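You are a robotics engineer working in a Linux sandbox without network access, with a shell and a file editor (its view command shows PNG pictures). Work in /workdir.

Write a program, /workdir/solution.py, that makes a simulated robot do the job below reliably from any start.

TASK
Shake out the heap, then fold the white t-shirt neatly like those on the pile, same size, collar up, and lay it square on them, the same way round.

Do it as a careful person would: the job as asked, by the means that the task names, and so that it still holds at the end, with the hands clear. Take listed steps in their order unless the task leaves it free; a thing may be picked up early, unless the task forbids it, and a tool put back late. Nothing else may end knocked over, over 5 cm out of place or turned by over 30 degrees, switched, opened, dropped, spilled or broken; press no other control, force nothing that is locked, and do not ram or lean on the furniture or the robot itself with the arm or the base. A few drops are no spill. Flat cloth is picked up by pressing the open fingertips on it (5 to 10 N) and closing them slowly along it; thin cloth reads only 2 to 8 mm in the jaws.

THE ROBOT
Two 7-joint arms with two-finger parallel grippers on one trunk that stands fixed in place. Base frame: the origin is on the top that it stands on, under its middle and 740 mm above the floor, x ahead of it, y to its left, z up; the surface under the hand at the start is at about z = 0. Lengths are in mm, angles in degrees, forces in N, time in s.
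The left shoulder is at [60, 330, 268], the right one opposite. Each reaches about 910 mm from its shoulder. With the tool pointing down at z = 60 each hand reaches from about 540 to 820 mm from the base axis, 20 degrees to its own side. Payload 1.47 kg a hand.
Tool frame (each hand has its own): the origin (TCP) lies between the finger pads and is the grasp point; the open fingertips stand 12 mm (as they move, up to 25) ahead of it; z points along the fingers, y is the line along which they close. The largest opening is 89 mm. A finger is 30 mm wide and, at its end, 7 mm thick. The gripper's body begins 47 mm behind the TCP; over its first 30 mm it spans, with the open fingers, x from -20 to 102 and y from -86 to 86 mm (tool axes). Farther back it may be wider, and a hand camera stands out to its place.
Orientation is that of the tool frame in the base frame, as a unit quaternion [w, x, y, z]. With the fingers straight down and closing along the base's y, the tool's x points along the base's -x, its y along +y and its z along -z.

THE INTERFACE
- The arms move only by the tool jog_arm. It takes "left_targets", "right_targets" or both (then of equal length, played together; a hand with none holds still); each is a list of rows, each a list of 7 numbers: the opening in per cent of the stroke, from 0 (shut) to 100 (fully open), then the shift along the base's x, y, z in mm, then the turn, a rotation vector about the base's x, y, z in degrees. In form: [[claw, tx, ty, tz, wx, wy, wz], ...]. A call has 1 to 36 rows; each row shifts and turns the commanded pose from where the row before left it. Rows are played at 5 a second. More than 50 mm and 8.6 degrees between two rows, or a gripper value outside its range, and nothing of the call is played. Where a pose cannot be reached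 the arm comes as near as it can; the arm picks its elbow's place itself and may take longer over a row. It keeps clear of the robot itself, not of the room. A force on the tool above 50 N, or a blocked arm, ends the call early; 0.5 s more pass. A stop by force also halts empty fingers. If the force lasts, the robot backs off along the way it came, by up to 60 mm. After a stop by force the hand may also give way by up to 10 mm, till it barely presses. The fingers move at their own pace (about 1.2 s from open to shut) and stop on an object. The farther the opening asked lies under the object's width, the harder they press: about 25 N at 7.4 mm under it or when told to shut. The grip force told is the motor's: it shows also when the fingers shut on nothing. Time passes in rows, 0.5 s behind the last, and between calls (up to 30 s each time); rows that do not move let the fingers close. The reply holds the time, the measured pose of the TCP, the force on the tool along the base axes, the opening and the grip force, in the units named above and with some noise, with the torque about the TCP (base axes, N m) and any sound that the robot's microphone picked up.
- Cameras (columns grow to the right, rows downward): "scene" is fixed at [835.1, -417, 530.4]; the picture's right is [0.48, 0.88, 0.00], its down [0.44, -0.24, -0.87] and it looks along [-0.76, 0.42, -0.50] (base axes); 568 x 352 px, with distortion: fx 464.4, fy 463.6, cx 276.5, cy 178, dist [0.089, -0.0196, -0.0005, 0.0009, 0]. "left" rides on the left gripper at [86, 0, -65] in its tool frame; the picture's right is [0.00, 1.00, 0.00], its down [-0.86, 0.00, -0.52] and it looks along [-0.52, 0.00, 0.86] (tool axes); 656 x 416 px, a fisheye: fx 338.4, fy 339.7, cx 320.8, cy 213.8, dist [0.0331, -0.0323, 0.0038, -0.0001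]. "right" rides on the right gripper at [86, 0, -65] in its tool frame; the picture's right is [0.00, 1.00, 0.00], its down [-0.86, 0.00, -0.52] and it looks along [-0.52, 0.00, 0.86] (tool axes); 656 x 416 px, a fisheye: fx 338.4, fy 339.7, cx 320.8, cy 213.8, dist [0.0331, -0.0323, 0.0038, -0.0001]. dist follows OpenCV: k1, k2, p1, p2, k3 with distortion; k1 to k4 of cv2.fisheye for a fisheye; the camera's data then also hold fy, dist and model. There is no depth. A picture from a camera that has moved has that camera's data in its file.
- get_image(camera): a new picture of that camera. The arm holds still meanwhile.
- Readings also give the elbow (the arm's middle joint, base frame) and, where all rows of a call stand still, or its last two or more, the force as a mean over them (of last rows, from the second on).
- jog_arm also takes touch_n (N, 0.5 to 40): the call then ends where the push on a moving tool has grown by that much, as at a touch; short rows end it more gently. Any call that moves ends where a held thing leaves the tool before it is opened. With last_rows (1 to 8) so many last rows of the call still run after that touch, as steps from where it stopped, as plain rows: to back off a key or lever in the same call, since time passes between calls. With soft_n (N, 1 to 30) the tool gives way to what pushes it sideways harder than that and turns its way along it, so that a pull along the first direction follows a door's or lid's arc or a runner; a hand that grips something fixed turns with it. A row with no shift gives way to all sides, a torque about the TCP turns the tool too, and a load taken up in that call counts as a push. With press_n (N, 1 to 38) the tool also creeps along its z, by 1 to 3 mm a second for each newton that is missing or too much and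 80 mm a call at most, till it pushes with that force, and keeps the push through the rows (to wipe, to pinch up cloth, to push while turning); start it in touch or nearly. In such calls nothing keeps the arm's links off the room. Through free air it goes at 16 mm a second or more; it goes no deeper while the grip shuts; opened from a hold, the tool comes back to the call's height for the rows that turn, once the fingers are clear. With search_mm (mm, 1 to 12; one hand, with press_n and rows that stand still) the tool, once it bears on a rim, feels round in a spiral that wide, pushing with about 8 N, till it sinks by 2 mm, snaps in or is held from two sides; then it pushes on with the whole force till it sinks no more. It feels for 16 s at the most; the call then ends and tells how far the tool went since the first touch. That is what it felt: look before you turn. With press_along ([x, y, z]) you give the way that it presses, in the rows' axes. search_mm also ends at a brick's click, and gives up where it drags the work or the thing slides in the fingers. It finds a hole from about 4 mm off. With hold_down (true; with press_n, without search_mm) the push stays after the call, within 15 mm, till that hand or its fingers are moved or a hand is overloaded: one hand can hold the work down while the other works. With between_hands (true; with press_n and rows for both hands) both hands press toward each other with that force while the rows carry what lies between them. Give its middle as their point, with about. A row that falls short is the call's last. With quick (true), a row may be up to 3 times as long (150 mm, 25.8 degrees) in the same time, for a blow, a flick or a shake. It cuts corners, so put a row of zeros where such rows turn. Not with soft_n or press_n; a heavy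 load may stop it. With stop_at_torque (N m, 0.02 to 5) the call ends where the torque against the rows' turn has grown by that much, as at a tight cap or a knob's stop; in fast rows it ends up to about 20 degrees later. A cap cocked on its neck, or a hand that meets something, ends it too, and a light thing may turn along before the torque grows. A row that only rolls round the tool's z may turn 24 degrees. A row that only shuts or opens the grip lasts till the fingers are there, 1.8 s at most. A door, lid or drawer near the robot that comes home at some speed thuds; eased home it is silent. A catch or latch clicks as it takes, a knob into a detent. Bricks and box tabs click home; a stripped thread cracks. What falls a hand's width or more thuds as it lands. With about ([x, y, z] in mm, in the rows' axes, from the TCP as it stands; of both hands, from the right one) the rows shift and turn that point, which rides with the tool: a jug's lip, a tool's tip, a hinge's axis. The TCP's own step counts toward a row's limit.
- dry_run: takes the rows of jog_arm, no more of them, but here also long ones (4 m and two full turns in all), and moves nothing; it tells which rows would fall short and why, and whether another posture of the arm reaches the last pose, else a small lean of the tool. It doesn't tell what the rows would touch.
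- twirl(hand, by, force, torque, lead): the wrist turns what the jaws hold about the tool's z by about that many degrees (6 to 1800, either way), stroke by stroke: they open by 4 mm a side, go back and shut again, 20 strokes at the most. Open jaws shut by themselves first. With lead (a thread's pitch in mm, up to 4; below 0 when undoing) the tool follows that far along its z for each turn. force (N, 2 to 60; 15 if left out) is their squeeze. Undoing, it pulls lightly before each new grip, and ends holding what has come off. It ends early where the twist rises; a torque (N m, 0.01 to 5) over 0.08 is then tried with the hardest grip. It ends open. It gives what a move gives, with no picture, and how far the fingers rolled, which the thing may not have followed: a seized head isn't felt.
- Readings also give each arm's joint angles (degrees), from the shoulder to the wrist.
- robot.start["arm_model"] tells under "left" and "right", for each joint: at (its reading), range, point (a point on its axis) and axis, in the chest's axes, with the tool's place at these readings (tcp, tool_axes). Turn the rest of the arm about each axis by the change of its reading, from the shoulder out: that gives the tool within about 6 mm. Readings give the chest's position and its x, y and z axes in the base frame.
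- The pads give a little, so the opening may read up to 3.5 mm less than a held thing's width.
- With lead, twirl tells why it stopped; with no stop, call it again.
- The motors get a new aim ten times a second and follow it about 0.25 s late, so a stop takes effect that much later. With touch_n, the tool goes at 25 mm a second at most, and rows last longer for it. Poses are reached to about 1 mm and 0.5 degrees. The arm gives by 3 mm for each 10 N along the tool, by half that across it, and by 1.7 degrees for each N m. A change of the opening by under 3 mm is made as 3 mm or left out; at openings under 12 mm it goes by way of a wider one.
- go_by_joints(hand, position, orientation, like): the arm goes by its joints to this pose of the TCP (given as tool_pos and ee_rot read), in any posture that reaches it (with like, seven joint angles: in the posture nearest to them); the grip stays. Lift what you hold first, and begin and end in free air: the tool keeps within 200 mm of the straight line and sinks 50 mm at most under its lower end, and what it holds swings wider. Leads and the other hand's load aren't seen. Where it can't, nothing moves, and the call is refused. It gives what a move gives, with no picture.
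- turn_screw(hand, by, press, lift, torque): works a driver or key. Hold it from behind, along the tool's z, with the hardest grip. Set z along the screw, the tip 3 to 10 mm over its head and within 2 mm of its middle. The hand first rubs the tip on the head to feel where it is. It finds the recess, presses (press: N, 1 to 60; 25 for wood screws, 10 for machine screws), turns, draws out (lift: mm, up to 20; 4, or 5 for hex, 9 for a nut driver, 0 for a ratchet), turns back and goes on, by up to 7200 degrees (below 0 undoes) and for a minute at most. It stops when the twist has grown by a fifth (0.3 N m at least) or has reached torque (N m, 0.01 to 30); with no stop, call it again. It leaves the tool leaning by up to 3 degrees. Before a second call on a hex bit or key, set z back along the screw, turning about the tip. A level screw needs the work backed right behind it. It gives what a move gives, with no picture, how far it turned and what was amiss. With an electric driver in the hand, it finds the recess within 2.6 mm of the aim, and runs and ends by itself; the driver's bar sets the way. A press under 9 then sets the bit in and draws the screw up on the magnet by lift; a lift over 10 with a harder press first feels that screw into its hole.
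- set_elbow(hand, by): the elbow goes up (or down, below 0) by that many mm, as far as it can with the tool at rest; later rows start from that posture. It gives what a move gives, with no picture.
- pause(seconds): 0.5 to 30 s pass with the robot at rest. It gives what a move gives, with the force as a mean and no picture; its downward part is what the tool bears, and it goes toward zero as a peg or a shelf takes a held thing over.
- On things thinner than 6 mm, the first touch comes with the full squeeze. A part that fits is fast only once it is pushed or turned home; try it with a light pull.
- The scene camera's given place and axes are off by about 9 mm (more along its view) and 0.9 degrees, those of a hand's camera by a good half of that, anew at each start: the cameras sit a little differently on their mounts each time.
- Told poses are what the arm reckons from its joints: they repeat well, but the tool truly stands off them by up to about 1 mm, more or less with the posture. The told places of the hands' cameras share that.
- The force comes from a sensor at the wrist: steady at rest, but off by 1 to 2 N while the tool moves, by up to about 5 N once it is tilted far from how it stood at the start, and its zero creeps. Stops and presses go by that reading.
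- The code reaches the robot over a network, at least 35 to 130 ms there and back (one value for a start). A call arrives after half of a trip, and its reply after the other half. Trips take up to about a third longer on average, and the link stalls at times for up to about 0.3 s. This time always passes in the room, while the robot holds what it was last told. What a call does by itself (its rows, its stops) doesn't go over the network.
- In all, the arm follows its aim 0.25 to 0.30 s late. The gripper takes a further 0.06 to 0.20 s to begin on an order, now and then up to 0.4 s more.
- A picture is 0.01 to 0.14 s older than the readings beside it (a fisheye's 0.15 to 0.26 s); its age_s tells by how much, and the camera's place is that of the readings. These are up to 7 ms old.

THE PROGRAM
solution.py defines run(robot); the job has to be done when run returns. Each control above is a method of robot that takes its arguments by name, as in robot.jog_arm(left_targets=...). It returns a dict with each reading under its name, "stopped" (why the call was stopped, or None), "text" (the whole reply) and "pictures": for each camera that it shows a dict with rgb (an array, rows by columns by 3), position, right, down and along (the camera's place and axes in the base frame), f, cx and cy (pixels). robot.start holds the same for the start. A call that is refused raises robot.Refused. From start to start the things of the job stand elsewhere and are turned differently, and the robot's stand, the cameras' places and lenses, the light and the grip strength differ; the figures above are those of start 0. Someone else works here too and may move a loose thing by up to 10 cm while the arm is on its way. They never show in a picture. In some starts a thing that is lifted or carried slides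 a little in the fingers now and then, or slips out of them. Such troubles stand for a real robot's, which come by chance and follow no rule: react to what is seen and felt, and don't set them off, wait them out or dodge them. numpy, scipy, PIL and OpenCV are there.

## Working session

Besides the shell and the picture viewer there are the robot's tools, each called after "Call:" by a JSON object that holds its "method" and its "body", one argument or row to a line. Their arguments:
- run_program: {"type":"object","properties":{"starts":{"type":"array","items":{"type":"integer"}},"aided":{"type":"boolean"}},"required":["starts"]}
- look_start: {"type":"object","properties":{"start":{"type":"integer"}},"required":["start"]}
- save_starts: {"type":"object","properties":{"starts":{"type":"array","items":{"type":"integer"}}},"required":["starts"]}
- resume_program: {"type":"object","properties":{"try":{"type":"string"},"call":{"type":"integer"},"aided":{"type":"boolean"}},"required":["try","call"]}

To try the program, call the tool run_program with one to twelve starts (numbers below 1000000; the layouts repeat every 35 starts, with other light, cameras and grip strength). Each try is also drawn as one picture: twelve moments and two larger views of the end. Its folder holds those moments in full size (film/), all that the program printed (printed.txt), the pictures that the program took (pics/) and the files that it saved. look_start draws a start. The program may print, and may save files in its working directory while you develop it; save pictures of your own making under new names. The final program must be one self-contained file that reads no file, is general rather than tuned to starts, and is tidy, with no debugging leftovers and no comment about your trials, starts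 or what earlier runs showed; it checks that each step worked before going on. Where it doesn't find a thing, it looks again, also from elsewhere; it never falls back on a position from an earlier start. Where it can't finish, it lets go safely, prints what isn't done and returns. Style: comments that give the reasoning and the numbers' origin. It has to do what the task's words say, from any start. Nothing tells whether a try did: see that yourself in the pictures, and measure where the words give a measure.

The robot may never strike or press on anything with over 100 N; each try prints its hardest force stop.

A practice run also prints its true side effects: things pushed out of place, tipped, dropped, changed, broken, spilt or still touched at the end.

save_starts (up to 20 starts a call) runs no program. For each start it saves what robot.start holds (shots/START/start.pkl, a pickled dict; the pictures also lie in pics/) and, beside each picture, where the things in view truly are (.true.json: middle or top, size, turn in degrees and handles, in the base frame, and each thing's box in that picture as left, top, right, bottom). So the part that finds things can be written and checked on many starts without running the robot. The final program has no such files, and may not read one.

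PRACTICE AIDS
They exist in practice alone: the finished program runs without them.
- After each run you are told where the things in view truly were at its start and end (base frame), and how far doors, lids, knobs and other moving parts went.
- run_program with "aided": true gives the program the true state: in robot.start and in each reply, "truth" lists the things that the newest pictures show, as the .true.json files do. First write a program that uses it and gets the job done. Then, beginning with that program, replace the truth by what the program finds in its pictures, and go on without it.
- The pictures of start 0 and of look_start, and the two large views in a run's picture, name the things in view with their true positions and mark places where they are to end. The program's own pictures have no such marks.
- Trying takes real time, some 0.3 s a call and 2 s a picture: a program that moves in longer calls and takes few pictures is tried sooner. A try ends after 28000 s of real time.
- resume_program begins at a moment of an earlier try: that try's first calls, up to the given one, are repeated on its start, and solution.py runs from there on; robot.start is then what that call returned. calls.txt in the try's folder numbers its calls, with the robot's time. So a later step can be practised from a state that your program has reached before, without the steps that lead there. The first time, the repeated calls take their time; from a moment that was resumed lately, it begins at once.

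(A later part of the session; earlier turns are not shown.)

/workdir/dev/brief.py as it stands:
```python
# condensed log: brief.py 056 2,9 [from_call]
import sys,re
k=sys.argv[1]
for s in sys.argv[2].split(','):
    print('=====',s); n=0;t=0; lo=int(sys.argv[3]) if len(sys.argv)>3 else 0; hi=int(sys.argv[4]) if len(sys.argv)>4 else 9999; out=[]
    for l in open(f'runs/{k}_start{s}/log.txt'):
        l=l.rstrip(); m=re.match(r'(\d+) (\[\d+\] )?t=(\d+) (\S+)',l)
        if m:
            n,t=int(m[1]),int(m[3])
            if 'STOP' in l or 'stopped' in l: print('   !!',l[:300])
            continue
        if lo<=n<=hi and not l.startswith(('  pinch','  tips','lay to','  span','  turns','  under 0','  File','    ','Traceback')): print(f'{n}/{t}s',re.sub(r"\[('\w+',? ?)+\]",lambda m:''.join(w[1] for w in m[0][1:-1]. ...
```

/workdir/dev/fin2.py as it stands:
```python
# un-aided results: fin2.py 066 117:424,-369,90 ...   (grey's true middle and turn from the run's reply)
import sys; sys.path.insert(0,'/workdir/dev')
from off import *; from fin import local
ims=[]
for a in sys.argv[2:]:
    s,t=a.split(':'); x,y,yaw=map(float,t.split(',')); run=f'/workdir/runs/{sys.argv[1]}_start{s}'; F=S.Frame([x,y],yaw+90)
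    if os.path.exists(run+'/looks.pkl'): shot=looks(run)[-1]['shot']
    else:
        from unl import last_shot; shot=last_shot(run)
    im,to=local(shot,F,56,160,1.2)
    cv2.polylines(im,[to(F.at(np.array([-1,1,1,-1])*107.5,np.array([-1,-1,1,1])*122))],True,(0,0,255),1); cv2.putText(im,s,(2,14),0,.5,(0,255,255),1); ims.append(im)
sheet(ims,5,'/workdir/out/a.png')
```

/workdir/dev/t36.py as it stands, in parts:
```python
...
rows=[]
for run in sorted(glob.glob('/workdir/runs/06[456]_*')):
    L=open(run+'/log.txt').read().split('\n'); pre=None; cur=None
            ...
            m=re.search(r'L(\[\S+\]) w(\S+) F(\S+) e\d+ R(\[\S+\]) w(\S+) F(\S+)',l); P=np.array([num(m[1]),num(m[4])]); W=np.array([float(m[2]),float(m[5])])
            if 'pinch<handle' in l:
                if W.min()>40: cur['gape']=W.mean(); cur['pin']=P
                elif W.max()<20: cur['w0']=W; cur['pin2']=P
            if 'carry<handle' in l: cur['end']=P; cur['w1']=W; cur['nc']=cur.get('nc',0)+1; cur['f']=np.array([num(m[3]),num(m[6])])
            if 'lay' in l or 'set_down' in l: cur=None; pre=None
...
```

```bash
cd /workdir; export OMP_NUM_THREADS=1 OPENBLAS_NUM_THREADS=1; python3 dev/fin2.py 067 148:423,-436,100 151:406,-427,95 161:427,-411,82 165:455,-481,87 170:324,445,-132 159:454,-498,86 173:478,-554,103 162:341,-323,93; for s in 148 151 161 165 170 149 159 173 162; do d=runs/067_start$s; echo "== $s"; grep -E "^(  folded|  p67|  off|strip|stack|TROUBLE|pile was)|Trouble:|Slipped:" $d/log.txt | sed 's/widths.*//' | cut -c1-150; done
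```

```text
== 148
strip [199,198,199,199,196,199,195,194,200] neck -0.76 len 484.2
  folded [375,185] 85.81 199.0 238.0 ends [119,125] ink 0  
  folded [368,113] 267.96 211.0 226.0 ends [115,111] ink 373 [1,-29] 
  p67 213.0 228.0 box [218,236] out [3,2,7,2] fill 0.91 rough 24.59
stack 4.91 4.91
  folded [433,-435] 191.23 215.0 224.0 ends [122,105] ink 432 [4,-21] 
  p67 216.8 229.0 box [222,240] out [3,2,9,3] fill 0.91 rough 11.55
  off [5,4,-9,4,6,2,-8,4] turn 0.58 [0,-8] -0.82
== 151
TROUBLE         ~~~~~~~~^^^^^^^^^^^^^
<run_path>.Slipped: the shirt slipped out of a hand
strip [191,195,196,195,196,196,191,193,192] neck 2.27 len 482.61
strip [195,200,198,198,194,195,194,192,192] neck 3.95 len 482.68
  folded [416,-148] -86.3 202.0 233.0 ends [111,131] ink 0  
  folded [409,-90] 92.52 203.0 231.0 ends [120,119] ink 392 [-2,-27] 
  p67 205.8 235.8 box [211,246] out [2,4,8,2] fill 0.89 rough 8.29
stack 2.1 2.1
  folded [403,-422] 186.01 214.0 226.0 ends [119,112] ink 428 [-2,-28] 
  p67 215.8 229.0 box [221,240] out [1,4,6,4] fill 0.91 rough 2.91
  off [-1,9,2,-6,-3,10,1,-4] turn -0.06 [-5,3] 2.05
== 161
strip [198,202,200,196,194,192,191,188,188] neck -7.13 len 483.2
strip [198,204,202,200,200,196,192,191,190] neck -8.27 len 486.14
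  folded [371,164] 85.75 198.0 238.0 ends [119,134] ink 0  
  folded [361,107] 267.93 207.0 230.0 ends [129,121] ink 318 [-5,-26] 
  p67 213.8 237.0 box [222,246] out [6,2,8,1] fill 0.88 rough 14.34
stack 4.74 4.74
  folded [441,-411] 176.77 210.0 230.0 ends [124,114] ink 369 [-8,-29] 
  p67 214.0 233.8 box [221,242] out [3,4,7,1] fill 0.91 rough 8.33
  off [6,2,-14,13,8,0,-14,14] turn 3.95 [-1,-14] 2.86
== 165
strip [188,190,190,191,192,190,185,183,189] neck -13.5 len 486.4
strip [192,194,193,194,194,192,188,185,188] neck -15.21 len 486.12
  folded [412,120] 73.38 195.0 233.0 ends [129,133] ink 0  
  folded [444,209] 258.65 195.0 231.0 ends [125,113] ink 356 [16,-30] 
  p67 200.0 235.8 box [215,249] out [7,8,12,1] fill 0.87 rough 16.59
stack -8.53 -8.53
  folded [447,-485] 178.49 207.0 221.0 ends [121,106] ink 427 [18,-29] 
  p67 206.8 225.0 box [210,238] out [1,3,12,1] fill 0.92 rough 3.21
  off [4,-5,4,-16,2,-5,10,-17] turn 0.22 [4,9] -0.82
== 170
strip [177,184,190,195,197,196,193,191,188] neck -6.36 len 484.69
  folded [409,154] 57.55 204.0 248.0 ends [126,125] ink 0  
  folded [372,97] 238.42 200.0 238.0 ends [125,113] ink 387 [14,-43] 
  p67 201.0 243.0 box [207,249] out [3,2,4,1] fill 0.92 rough 30.17
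stack -33.6 -23.65
  folded [298,70] 321.92 204.0 235.0 ends [125,115] ink 402 [13,-40] 
  p67 205.0 241.0 box [210,246] out [2,3,5,0] fill 0.91 rough 17.91
stack -3.74 -3.74
  folded [304,61] 326.31 204.0 230.0 ends [117,112] ink 388 [11,-37] 
  p67 204.0 231.8 box [207,240] out [1,2,7,1] fill 0.93 rough 20.15
stack -5.82 -5.82
  folded [309,52] 329.59 205.0 224.0 ends [117,105] ink 375 [10,-32] 
  p67 206.0 228.6 box [208,236] out [1,1,6,1] fill 0.92 rough 22.29
stack -3.76 -3.76
  folded [301,440] -35.94 210.0 225.0 ends [128,101] ink 424 [8,-29] 
  p67 210.8 231.0 box [216,241] out [3,2,8,1] fill 0.89 rough 11.65
  off [-15,21,-18,14,-16,27,-18,15] turn 7.08 [-16,-16] 4.9
TROUBLE Traceback (most recent call last):
<run_path>.Trouble: it does not lie square on the pile
strip [176,185,190,186,186,184,181,183,183] neck 6.29 len 478.89
  folded [422,159] 65.82 191.0 241.0 ends [122,130] ink 0  
  folded [402,105] 245.99 190.0 227.0 ends [118,114] ink 371 [0,-36] 
  p67 193.0 229.0 box [199,244] out [4,3,14,1] fill 0.88 rough 26.78
stack -20.13 -20.13
  folded [333,431] -44.4 202.0 228.0 ends [104,118] ink 437 [0,-38] 
  p67 203.0 231.0 box [207,239] out [2,2,4,4] fill 0.91 rough 13.12
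  off [-6,2,14,-22,-7,3,16,-21] turn -3.43 [-3,18] -1.23
== 149
strip [194,193,195,194,192,192,190,190,191] neck 3.64 len 482.71
  folded [426,133] 76.59 199.0 239.0 ends [121,135] ink 0  
  folded [451,221] 261.81 205.0 240.0 ends [123,130] ink 312 [-7,-42] 
  p67 207.0 241.0 box [216,255] out [2,7,12,1] fill 0.9 rough 22.45
stack -9.38 -9.38
  folded [465,-494] 166.39 205.0 228.0 ends [120,127] ink 394 [-8,-31] 
  p67 208.0 234.0 box [219,244] out [3,8,9,1] fill 0.9 rough 13.34
  off [8,-5,-12,15,14,3,-14,16] turn -4.24 [10,-17] -4.09
  folded [431,-490] 166.24 211.0 221.0 ends [120,117] ink 395 [-12,-34] 
  p67 212.0 227.0 box [216,232] out [2,2,4,1] fill 0.93 rough 15.92
  off [17,-9,14,-24,16,-4,19,-22] turn -4.39 [11,17] -3.68
  folded [420,-491] 165.94 211.0 214.0 ends [103,107] ink 389 [-11,-22] 
  p67 213.0 215.0 box [218,223] out [3,3,6,2] fill 0.93 rough 10.82
  off [20,-10,18,-38,18,-6,19,-36] turn -4.7 [13,29] -3.68
TROUBLE Traceback (most recent call last):
<run_path>.Trouble: it does not lie square on the pile
strip [200,204,201,197,192,193,190,193,192] neck -2.27 len 484.9
  folded [433,145] 72.59 206.0 239.0 ends [123,136] ink 0  
  folded [472,236] 258.22 206.0 236.0 ends [130,126] ink 263 [-6,-40] 
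  p67 207.8 240.4 box [221,253] out [9,4,10,3] fill 0.87 rough 20.23
stack -9.26 -9.26
  folded [465,226] 264.23 202.0 228.0 ends [122,122] ink 297 [-8,-35] 
  p67 205.8 233.6 box [213,244] out [4,3,7,3] fill 0.9 rough 23.18
stack -7.9 -7.9
  folded [461,-487] 173.43 211.0 223.0 ends [130,109] ink 407 [-12,-40] 
  p67 212.0 228.6 box [216,246] out [2,2,17,1] fill 0.89 rough 17.69
  off [3,4,-14,6,3,9,-11,10] turn 4.5 [-1,-11] 5.31
TROUBLE Traceback (most recent call last):
<run_path>.Trouble: something sticks out
== 159
strip [192,193,194,194,192,190,187,188,186] neck -1.92 len 487.86
strip [195,200,201,199,194,192,189,190,184] neck -2.82 len 483.12
  folded [442,114] 68.85 200.0 240.0 ends [121,130] ink 0  
  folded [485,199] 251.55 193.0 232.0 ends [129,125] ink 360 [3,-33] 
  p67 196.0 240.0 box [211,246] out [6,9,5,1] fill 0.89 rough 18.68
stack -9.97 -9.97
  folded [463,-506] 172.15 201.0 232.0 ends [119,116] ink 408 [2,-26] 
  p67 203.0 235.8 box [211,243] out [5,3,7,0] fill 0.92 rough 12.72
  off [6,-8,-6,10,7,-1,-3,10] turn -4.54 [7,-8] -4.09
== 173
TROUBLE Traceback (most recent call last):
<run_path>.Trouble: the first side is not folded in straight
strip [200,199,200,198,197,194,189,184,183] neck -4.43 len 484.33
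  folded [436,105] 60.57 203.0 236.0 ends [126,133] ink 0  
  folded [451,130] 242.51 207.0 232.0 ends [122,129] ink 336 [-3,-38] 
  p67 211.6 236.0 box [229,249] out [9,9,10,3] fill 0.86 rough 24.67
stack -14.98 -14.98
  folded [496,-542] -165.72 207.0 228.0 ends [126,122] ink 402 [-4,-30] 
  p67 211.0 234.8 box [226,244] out [5,10,6,3] fill 0.88 rough 15.59
  off [-3,8,-11,14,-1,14,-14,16] turn 0.86 [-7,-17] 2.86
== 162
strip [193,197,197,197,200,200,198,198,202] neck -14.34 len 487.89
strip [192,198,198,200,201,202,200,200,198] neck -13.25 len 484.06
strip [194,198,198,198,201,204,200,200,195] neck -11.01 len 482.34
  folded [321,221] 94.0 203.0 230.0 ends [111,115] ink 0  
  folded [320,155] 272.96 207.0 235.0 ends [108,106] ink 359 [12,-32] 
  p67 207.0 236.0 box [211,246] out [1,3,9,1] fill 0.91 rough 15.32
stack 7.82 7.82
  folded [322,150] 273.97 204.0 230.0 ends [104,100] ink 335 [14,-27] 
  p67 204.8 230.0 box [212,241] out [3,4,11,1] fill 0.9 rough 15.9
stack 8.54 8.54
  folded [349,-314] 185.09 214.0 223.0 ends [119,104] ink 406 [16,-21] 
  p67 216.0 228.0 box [221,243] out [3,2,13,1] fill 0.89 rough 13.12
  off [-4,14,-9,3,-6,14,-3,2] turn 0.74 [-8,-8] 1.64
```

View /workdir/out/a.png

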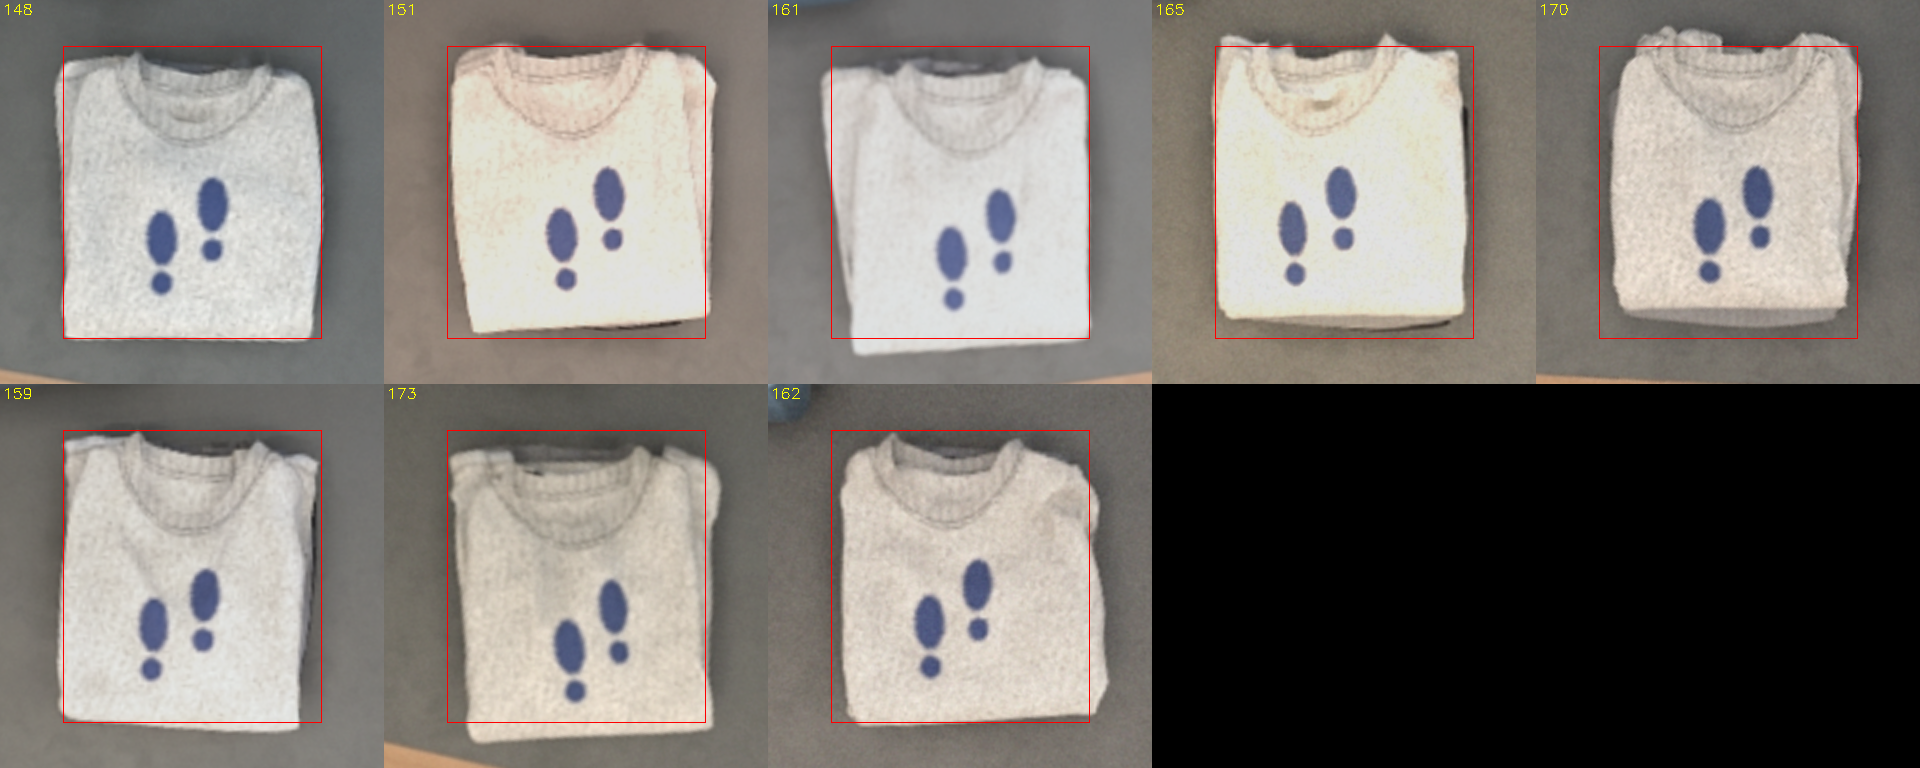

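```bash
cd /workdir; export OMP_NUM_THREADS=1 OPENBLAS_NUM_THREADS=1; d=runs/067_start168; grep -n "TROUBLE" $d/log.txt | head -3; n=$(grep -n "TROUBLE" $d/log.txt | head -1 | cut -d: -f1); sed -n "$((n-22)),$((n+34))p" $d/log.txt | cut -c1-230
```

```text
141:TROUBLE != turns
172:TROUBLE != turns
203:TROUBLE != turns
96 [924] t=259 carry<stretch L[131,332,426,192,-24,5] w3.6 F[-1,0,0] e27 R[-30,-117,427,346,-2,5] w2.9 F[0,1,0] e272 
97 [928] t=259 carry<stretch L[137,347,426,192,-24,5] w3.6 F[-2,-3,0] e47 R[-36,-132,427,346,1,1] w3.1 F[1,3,0] e272 
  span 503.48
98 [940] t=262 shake<lay L[137,347,426,192,-24,5] w3.6 F[-2,-3,0] e46 R[-36,-132,427,346,0,0] w3.1 F[1,3,0] e272 
99 [968] t=266 carry<lay L[534,200,31,191,0,0] w3.6 F[-2,-2,1] e1 R[364,-272,32,346,0,0] w3.1 F[0,3,2] e9 
100 [976] t=267 let_go<lay L[534,201,30,191,0,0] w31.7 F[0,0,0] e0 R[363,-273,31,346,0,0] w31.2 F[0,0,0] e9 
101 [986] t=269 let_go<lay L[560,191,126,191,0,0] w31.7 F[-1,0,0] e1 R[388,-283,125,346,24,3] w31.2 F[0,0,0] e29 
102 [988] t=271 go_by_joints<travel L[299,0,630,180,28,-5] w31.7 F[0,1,-1] e1 R[388,-282,125,346,24,3] w31.2 F[0,0,0] e29 
103 [990] t=273 go_by_joints<travel L[300,0,630,180,28,-5] w31.7 F[0,1,-1] e1 R[365,-237,257,302,17,3] w31.2 F[0,0,0] e5 
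104 [993] t=276 go_by_joints<travel L[300,0,630,180,28,-5] w31.7 F[0,1,-1] e1 R[322,-146,520,215,4,3] w31.2 F[0,0,0] e1 
105 [994] t=277 hold_eye<view L[300,0,630,180,28,-5] w88.8 F[0,1,-1] e1 R[322,-147,520,215,4,3] w31.2 F[0,0,0] e1 
106 t=277 pic left
state 0.97 ['draw', 'draw', 'spread', 'spread', 'spread']
hem [137,101] 336.72 face_up None ink 0 3 9
  by hem_laying True turns True
lay to [576,156] 20.0
  pinch -53.22 ('l', [199, 234, 42, 92, 0, 14]) ('r', [75, -43, 42, 222, -21, -19])
107 [1047] t=310 go_by_joints<travel L[199,234,130,92,0,14] w88.8 F[-1,0,0] e7 R[322,-147,520,215,4,3] w31.2 F[0,0,0] e1 
108 [1049] t=312 go_by_joints<travel L[199,234,130,92,0,14] w88.8 F[0,1,0] e7 R[157,-78,259,220,-13,-16] w31.2 F[0,0,0] e2 
109 [1050] t=313 go_by_joints<travel L[199,234,130,92,0,14] w88.8 F[0,0,0] e7 R[75,-43,129,222,-21,-25] w31.2 F[0,0,0] e0 
110 [1051] t=315 pinch<lay L[199,234,130,92,0,14] w43.9 F[-1,0,0] e7 R[75,-42,130,222,-21,-25] w43.9 F[0,0,0] e0 
111 [1054] t=316 pinch<lay L[199,233,42,92,-1,14] w43.9 F[-1,1,-1] e8 R[75,-44,64,222,-21,-20] w43.9 F[0,0,0] e3  right hand out of reach, approached as far as the arm can: row 2 (row 2: the arm
TROUBLE != turns
           ~~~~~~~~^^^^^^^^^^^^^
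  File "solution.py", line 1770, in lay
    hands = self.pinch(plan)
  File "solution.py", line 1675, in pinch
    self.arms.move([plan.start])
    ~~~~~~~~~~~~~~^^^^^^^^^^^^^^
  File "solution.py", line 1454, in move
    self.jog(steps, quick=quick)
    ~~~~~~~~^^^^^^^^^^^^^^^^^^^^
  File "solution.py", line 1424, in jog
    raise Trouble(f"a move ended early ({reply['stopped'] or 'out of reach'})")
<run_path>.Trouble: a move ended early (out of reach)

112 [1057] t=316 set_down<_run_code L[199,234,42,92,0,14] w43.9 F[-1,0,0] e8 R[75,-44,64,222,-21,-20] w43.9 F[0,0,0] e3 
113 [1061] t=318 rise<set_down L[199,234,130,92,0,14] w43.9 F[0,0,0] e7 R[76,-43,130,222,-21,-20] w43.9 F[0,0,0] e3 
114 [1062] t=319 go_by_joints<travel L[199,234,130,92,0,14] w43.9 F[0,0,0] e8 R[158,-77,260,219,-13,-12] w43.9 F[0,0,0] e4 
115 [1064] t=321 go_by_joints<travel L[199,234,130,92,0,14] w43.9 F[-1,0,0] e8 R[322,-147,520,215,4,3] w43.9 F[0,0,0] e0 
116 [1066] t=324 go_by_joints<travel L[300,0,630,180,29,-5] w43.9 F[-1,0,0] e1 R[322,-147,520,215,4,3] w43.9 F[0,0,0] e0 
117 [1067] t=325 hold_eye<view L[300,0,630,180,29,-5] w88.8 F[-1,0,0] e1 R[322,-147,520,215,4,3] w43.9 F[0,0,0] e0 
118 t=325 pic left
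state 0.98 []
hem [136,101] 336.76 face_up None ink 0 3 9
  by hem_laying True turns True
lay to [576,156] 20.0
  pinch -102.37 ('l', [200, 238, 42, 92, 0, 14]) ('r', [75, -42, 42, 222, -21, -19])
119 [1072] t=329 go_by_joints<travel L[200,238,129,92,0,14] w88.8 F[0,0,0] e6 R[322,-147,520,215,4,3] w43.9 F[0,0,0] e0 
120 [1073] t=331 go_by_joints<travel L[200,238,130,92,0,14] w88.8 F[0,0,0] e6 R[157,-77,260,220,-13,-15] w43.9 F[0,0,0] e2 
121 [1074] t=332 go_by_joints<travel L[200,238,130,92,0,14] w88.8 F[0,0,0] e7 R[74,-43,130,222,-21,-25] w43.9 F[0,0,0] e1 
122 [1075] t=334 pinch<lay L[200,238,130,92,0,14] w44.4 F[0,0,0] e7 R[75,-43,130,222,-21,-25] w43.9 F[0,0,0] e0 
123 [1077] t=335 pinch<lay L[199,238,42,92,-1,14] w44.4 F[-1,0,0] e7 R[75,-42,64,222,-21,-20] w43.9 F[0,0,0] e4  right hand out of reach, approached as far as the arm can: row 2 (row 2: the arm
TROUBLE != turns
           ~~~~~~~~^^^^^^^^^^^^^
  File "solution.py", line 1770, in lay
    hands = self.pinch(plan)
```

```bash
cd /workdir; export OMP_NUM_THREADS=1 OPENBLAS_NUM_THREADS=1; sed -i "s/06\[456\]_/06[4567]_/; s/'pinch<handle' in l/('pinch<handle' in l or 'pinch<carry_folded' in l)/; s/'carry<handle' in l/('carry<handle' in l or 'carry<carry_folded' in l)/" dev/t36.py; python3 dev/t36.py | grep -E "^067|FIT" | cut -c1-170; python3 dev/brief.py 067 149,170 | cut -c1-1500
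```

```text
067:148   P z28 L226>224 w211>215 ends113>114 ink-29>-21 gape59 w0[8.4 8. ] w1[6.9 6.4] D178>174 (-4) ctr-3 dv+1>+9 du+0>-2 lean[26. 15.]
067:149   P z24 L240>228 w205>205 ends126>124 ink-42>-31 gape83 w0[8.9 8.1] w1[7.3 7.3] D176>189 (+13) ctr+19 dv-5>-15 du+0>-3 lean[39. 13.]
067:149   P z64 L228>221 w205>211 ends124>118 ink-31>-34 gape72 w0[8.1 8.9] w1[7.3 8.1] D176>155 (-21) ctr-18 dv-3>-7 du+1>-8 lean[43. 17.]
067:149   P z24 L228>223 w202>211 ends122>120 ink-35>-40 gape85 w0[6.8 9.7] w1[5.7 8.4] D165>175 (+10) ctr+12 dv-4>+24 du+1>-3 lean[38. 13.]
067:151   P z28 L231>226 w203>214 ends120>116 ink-27>-28 gape70 w0[8.4 8.7] w1[6.9 7.5] D177>159 (-18) ctr-16 dv+2>+8 du-0>+4 lean[29. 14.]
067:159   P z27 L232>232 w193>201 ends127>118 ink-33>-26 gape78 w0[7.2 6.8] w1[6.4 6. ] D176>187 (+10) ctr+10 dv-1>-10 du+1>-1 lean[39. 13.]
067:161   P z24 L230>230 w207>210 ends125>119 ink-26>-29 gape83 w0[ 7.2 10. ] w1[4.8 8.4] D170>181 (+11) ctr+11 dv-3>+24 du-0>-3 lean[17. 18.]
067:162   P z26 L230>223 w204>214 ends102>112 ink-27>-21 gape77 w0[8. 8.] w1[7.2 7.2] D156>157 (+2) ctr+5 dv+2>+7 du+2>+8 lean[18. 18.]
067:165   P z27 L231>221 w195>207 ends119>114 ink-30>-29 gape76 w0[10.8  7.2] w1[8.8 6. ] D173>154 (-19) ctr-14 dv+1>-9 du+1>-6 lean[35. 14.]
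067:170   t z24 L238>235 w200>204 ends119>120 ink-43>-40 gape80 w0[8.9 7.3] w1[7.6 5. ] D173>161 (-12) ctr-10 dv+8>+8 du+0>-11 lean[ 9. 22.]
067:170   P z25 L224>225 w205>210 ends111>114 ink-32>-29 gape86 w0[5.9 9.2] w1[4.3 8.2] D153>179 (+26) ctr+26 dv+12>+48 du-1>+7 lean[23. 14.]
067:170   P z28 L227>228 w190>202 ends116>111 ink-36>-38 gape66 w0[ 7.3 11.2] w1[6.3 9.2] D175>159 (-16) ctr-16 dv+5>+19 du+0>+1 lean[26. 19.]
067:173   P z24 L232>228 w207>207 ends126>124 ink-38>-30 gape79 w0[7.6 8.4] w1[6.  7.1] D176>190 (+15) ctr+17 dv-5>+8 du+1>+2 lean[51. 18.]
FIT 96 (14.8, 13.6, 12.0, (), [-3.46])
FIT (11.8, 10.2, 12.0, ('gape',), [-4.75, 0.87])
FIT (12.2, 11.0, 10.2, ('w',), [-0.17, -6.78])
FIT (12.2, 11.0, 10.6, ('wl',), [-2.28, -6.66])
FIT (12.7, 11.2, 12.0, ('L',), [-0.94, 0.69])
FIT (9.5, 8.1, 10.0, ('wl', 'gape'), [-3.59, -5.62, 0.75])
FIT (9.8, 8.6, 9.7, ('w', 'gape'), [-1.91, -5.38, 0.71])
FIT (10.7, 9.5, 9.9, ('ink', 'w'), [-0.72, -0.9, -6.02])
FIT (10.8, 9.5, 10.2, ('ink', 'wl'), [-2.6, -0.92, -5.94])
FIT (9.2, 7.8, 9.9, ('ink', 'wl', 'gape'), [-3.51, -0.43, -5.46, 0.62])
FIT (9.4, 8.0, 9.9, ('wl', 'gape', 'ends'), [-3.24, -5.48, 0.83, -0.32])
FIT (9.4, 8.0, 9.9, ('wl', 'wlo', 'gape'), [-3.33, -5.56, -1.29, 0.73])
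FIT (9.5, 8.0, 10.0, ('wl', 'gape', 'lean'), [-3.34, -5.57, 0.74, -0.12])
FIT (9.1, 7.6, 9.8, ('ink', 'wl', 'gape', 'ends'), [-3.06, -0.49, -5.26, 0.7, -0.41])
FIT (9.2, 7.7, 10.0, ('ink', 'wl', 'gape', 'lean'), [-3.2, -0.46, -5.39, 0.6, -0.15])
FIT (9.2, 7.8, 9.9, ('ink', 'wl', 'gape', 'inku'), [-3.51, -0.43, -5.48, 0.62, 0.14])
FIT (9.2, 7.8, 9.9, ('ink', 'wl', 'wlo', 'gape'), [-3.29, -0.41, -5.42, -1.14, 0.6])
===== 149
13/24s calib 5 4 [1.0, 4.3, -5.6, 0.5, -0.3, -0.3, -4.2] 1.88
17/28s surveyed [449,-484] 169.31 202.0 225.0 walls [(-180, 121), (180, 132)]
18/28s state 0.4 []
29/50s state 0.39 []
43/87s state 0.61 d
62/127s state 0.55 ds
80/169s state 0.68 dss
100/213s state 0.96 dsss
100/213s hem [544,128] 171.93 face_up None ink 6 22 24
100/213s   by hem_laying True turns True
119/283s state 1.0 dsssh
119/283s    flat? 6.5 7.68 11.08 [-6,-13]
119/283s hem [242,232] 299.71 face_up True ink 335 22 24
119/283s   by hem_laying True turns True
140/329s state 0.98 dssshh
140/329s    flat? 5.93 7.4 6.52 [-5,-10]
140/329s   ease -8.85 best 1.22
141/329s flap 1 [199,382,168,11] 96.5
154/358s one flap: stray 6.0 neck 11.0 other side [173,168]
154/358s flap -1 [237,352,166,18] 93.75
167/387s strip [194,193,195,194,192,192,190,190,191] neck 3.64 len 482.71
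182/416s   folded [426,133] 76.59 199.0 239.0 ends [121,135] ink 0  widths [199,198,199,198,198,199,199,195,200]
199/452s   folded [451,221] 261.81 205.0 240.0 ends [123,130] ink 312 [-7,-42] widths [195,194,195,199,205,205,209,213,213]
199/452s   p67 207.0 241.0 box [216,255] out [2,7,12,1] fill 0.9 rough 22.45
201/456s stack -9.38 -9.38
217/496s   folded [465,-494] 166.39 205.0 228.0 ends [120,127] ink 394 [-8,-31] widths [207,205,201,204,205,207,209,213,211]
217/496s   p67 208.0 234.0 box [219,244] out [3,8,9,1] fill 0.9 rough 13.34
217/496s   off [8,-5,-12,15,14,3,-14,16] turn -4.24 [10,-17] -4.09
232/532s   folded [431,-490] 166.24 211.0 221.0 ends [120,117] ink 395 [-12,-34] widths [209,211,213,213,213,207,208,212,203]
232/532s   p67 212.0 227.0 box [216,232] out [2,2,4,1] fill 0.93 rough 15.92
232/532s   off [17,-9,14,-24,16,-4,19,-22] turn -4.39 [11,17] -3.68
247/562s   folded [420,-491] 165.94 211.0 214.0 ends [103,107] ink 389 [-11,-22] widths [207,211,211,217,217,209,210,211,179]
247/562s   p67 213.0 215.0 box [218,223] out [3,3,6,2] fill 0.93 rough 10.82
247/562s   off [20,-10,18,-38,18,-6,19,-36] turn -4.7 [13,29] -3.68
247/562s TROUBLE Traceback (most recent call last):
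247/562s <run_path>.Trouble: it does not lie square on the pile
247/562s 
251/569s state 0.59 []
267/604s state 0.53 d
283/642s state 0.76 ds
300/684s state 0.61 dss
317/724s state 0.62 dsss
334/764s state 0.99 dssss
334/764s hem [506,112] 170.87 face_up None ink 0 22 24
334/764s   by hem_laying True turns True
353/810s state 0.99 dssssh
353/810s    flat? 9.64 10.99 15.49 [0,-20]
353/810s hem [312,-234] 69.4 face_up False ink 0 22 24
353/810s   by hem_laying True turns False
371/851s state 0.99 dsssshh
371/851s    flat? 7.65 9.38 14.13 [-1,-8]
371/851s   ease -8.76 best 1.22
372/851s flap 1 [212,335,171,21] 96.5
386/884s one flap: stray 5.0 neck 9.11 other side [158,165]
386/884s flap -1 [207,335,152,10] 94.22
400/915s strip [200,204,201,197,192,193,190,193,192] neck -2.27 len 484.9
417/948s   folded [433,145] 72.59 206.0 239.0 ends [123,136] ink 0  widths [199,202,205,206,207,208,208,204,202]
434/984s   folded [472,236] 258.22 206.0 236.0 ends [130,126] ink 263 [-6,-40] widths [197,189,194,198,206,208,209,213,209]
434/984s   p67 207.8 240.4 box [221,253] out [9,4,10,3] fill 0.87 rough 20.23
436/988s stack -9.26 -9.26
451/1020s   folded [465,226] 264.23 202.0 228.0 ends [122,122] ink 297 [-8,-35] widths [198,193,194,196,204,204,210,208,206]
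451/1020s   p67 205.8 233.6 box [213,244] out [4,3,7,3] fill 0.9 rough 23.18
453/1024s stack -7.9 -7.9
472/1068s   folded [461,-487] 173.43 211.0 223.0 ends [130,109] ink 407 [-12,-40] widths [200,203,207,211,213,210,206,209,207]
472/1068s   p67 212.0 228.6 box [216,246] out [2,2,17,1] fill 0.89 rough 17.69
472/1068s   off [3,4,-14,6,3,9,-11,10] turn 4.5 [-1,-11] 5.31
472/1068s TROUBLE Traceback (most recent call last):
472/1068s <run_path>.Trouble: something sticks out
472/1068s 
476/1075s state 0.6 []
492/1111s state 0.4 d
509/1152s state 0.77 ds
526/1195s state 0.64 dss
544/1239s state 0.7 dsss
564/1285s state 0.64 dssss
582/1324s state 0.99 dsssss
582/1324s hem [529,120] 169.86 face_up None ink 1 22 24
582/1324s   by hem_laying True turns True
597/1359s STOP Traceback (most recent call last):
597/1359s <run_path>.GiveUp: dev cut
597/1359s 
===== 170
13/21s calib 5 4 [-2.3, -0.8, 9.7, 0.1, -0.0, 0.6, -0.9] 1.16
19/29s surveyed [333,436] -45.51 200.0 223.0 walls [(-45, 525), (180, 320)]
20/29s state 0.38 []
37/64s state 0.65 d
57/120s state 0.74 ds
79/184s state 0.72 dss
98/250s state 0.95 dsss
98/250s hem [539,80] 135.29 face_up None ink 0 5 11
98/250s   by hem_laying True turns True
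117/322s state 0.96 dsssh
117/322s    flat? 7.77 14.68 6.45 [-7,-2]
117/322s   ease -16.28 best -14.73
118/322s flap 1 [227,335,161,31] 96.0
133/353s one flap: stray 10.0 neck -5.27 other side [177,184]
133/353s flap -1 [224,352,169,22] 97.32
147/384s strip [177,184,190,195,197,196,193,191,188] neck -6.36 len 484.69
164/418s   folded [409,154] 57.55 204.0 248.0 ends [126,125] ink 0  widths [203,203,204,205,204,202,199,192,191]
179/456s   folded [372,97] 238.42 200.0 238.0 ends [125,113] ink 387 [14,-43] widths [196,197,197,201,201,202,199,195,186]
179/456s   p67 201.0 243.0 box [207,249] out [3,2,4,1] fill 0.92 rough 30.17
181/460s stack -33.6 -23.65
196/501s   folded [298,70] 321.92 204.0 235.0 ends [125,115] ink 402 [13,-40] widths [204,206,205,207,204,201,195,189,170]
196/501s   p67 205.0 241.0 box [210,246] out [2,3,5,0] fill 0.91 rough 17.91
198/505s stack -3.74 -3.74
212/536s   folded [304,61] 326.31 204.0 230.0 ends [117,112] ink 388 [11,-37] widths [199,204,204,205,205,202,196,197,189]
212/536s   p67 204.0 231.8 box [207,240] out [1,2,7,1] fill 0.93 rough 20.15
214/539s stack -5.82 -5.82
228/569s   folded [309,52] 329.59 205.0 224.0 ends [117,105] ink 375 [10,-32] widths [199,206,206,207,205,204,198,195,193]
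228/569s   p67 206.0 228.6 box [208,236] out [1,1,6,1] fill 0.92 rough 22.29
230/573s stack -3.76 -3.76
244/609s   under 8
244/609s   folded [301,440] -35.94 210.0 225.0 ends [128,101] ink 424 [8,-29] widths [211,211,210,214,210,205,203,198,170]
244/609s   p67 210.8 231.0 box [216,241] out [3,2,8,1] fill 0.89 rough 11.65
244/609s   off [-15,21,-18,14,-16,27,-18,15] turn 7.08 [-16,-16] 4.9
244/609s TROUBLE Traceback (most recent call last):
244/609s <run_path>.Trouble: it does not lie square on the pile
244/609s 
248/616s state 0.57 []
268/657s state 0.55 d
287/714s state 0.69 ds
306/766s state 0.64 dss
325/836s state 0.98 dsss
325/836s hem [495,77] 126.16 face_up None ink 79 5 11
325/836s   by hem_laying True turns True
343/879s state 0.99 dsssh
343/879s    flat? 7.05 9.28 -3.41 [-12,1]
343/879s hem [240,-180] 58.83 face_up True ink 381 5 11
343/879s   by hem_laying True turns True
364/928s state 0.97 dssshh
364/928s    flat? 9.92 13.33 -16.6 [-1,-17]
364/928s hem [223,-184] 56.97 face_up False ink 0 5 11
364/928s   by hem_laying True turns False
385/973s state 0.94 dssshhh
385/973s    flat? 7.61 21.3 8.89 [0,-8]
385/973s hem [223,-194] 61.66 face_up False ink 0 5 11
385/973s   by hem_laying True turns False
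404/1018s state 0.96 dssshhhh
404/1018s    flat? 7.77 17.44 6.71 [3,-8]
404/1018s   ease -15.78 best -14.73
405/1018s flap 1 [229,383,170,37] 95.5
420/1054s one flap: stray 11.0 neck 11.74 other side [171,171]
420/1054s flap -1 [197,335,165,27] 92.56
435/1088s strip [176,185,190,186,186,184,181,183,183] neck 6.29 len 478.89
452/1124s   folded [422,159] 65.82 191.0 241.0 ends [122,130] ink 0  widths [186,184,185,190,194,192,194,182,172]
468/1162s   folded [402,105] 245.99 190.0 227.0 ends [118,114] ink 371 [0,-36] widths [176,175,177,185,190,194,198,199,175]
468/1162s   p67 193.0 229.0 box [199,244] out [4,3,14,1] fill 0.88 rough 26.78
470/1165s stack -20.13 -20.13
484/1203s   folded [333,431] -44.4 202.0 228.0 ends [104,118] ink 437 [0,-38] widths [192,193,199,202,207,204,199,200,180]
484/1203s   p67 203.0 231.0 box [207,239] out [2,2,4,4] fill 0.91 rough 13.12
484/1203s   off [-6,2,14,-22,-7,3,16,-21] turn -3.43 [-3,18] -1.23
```

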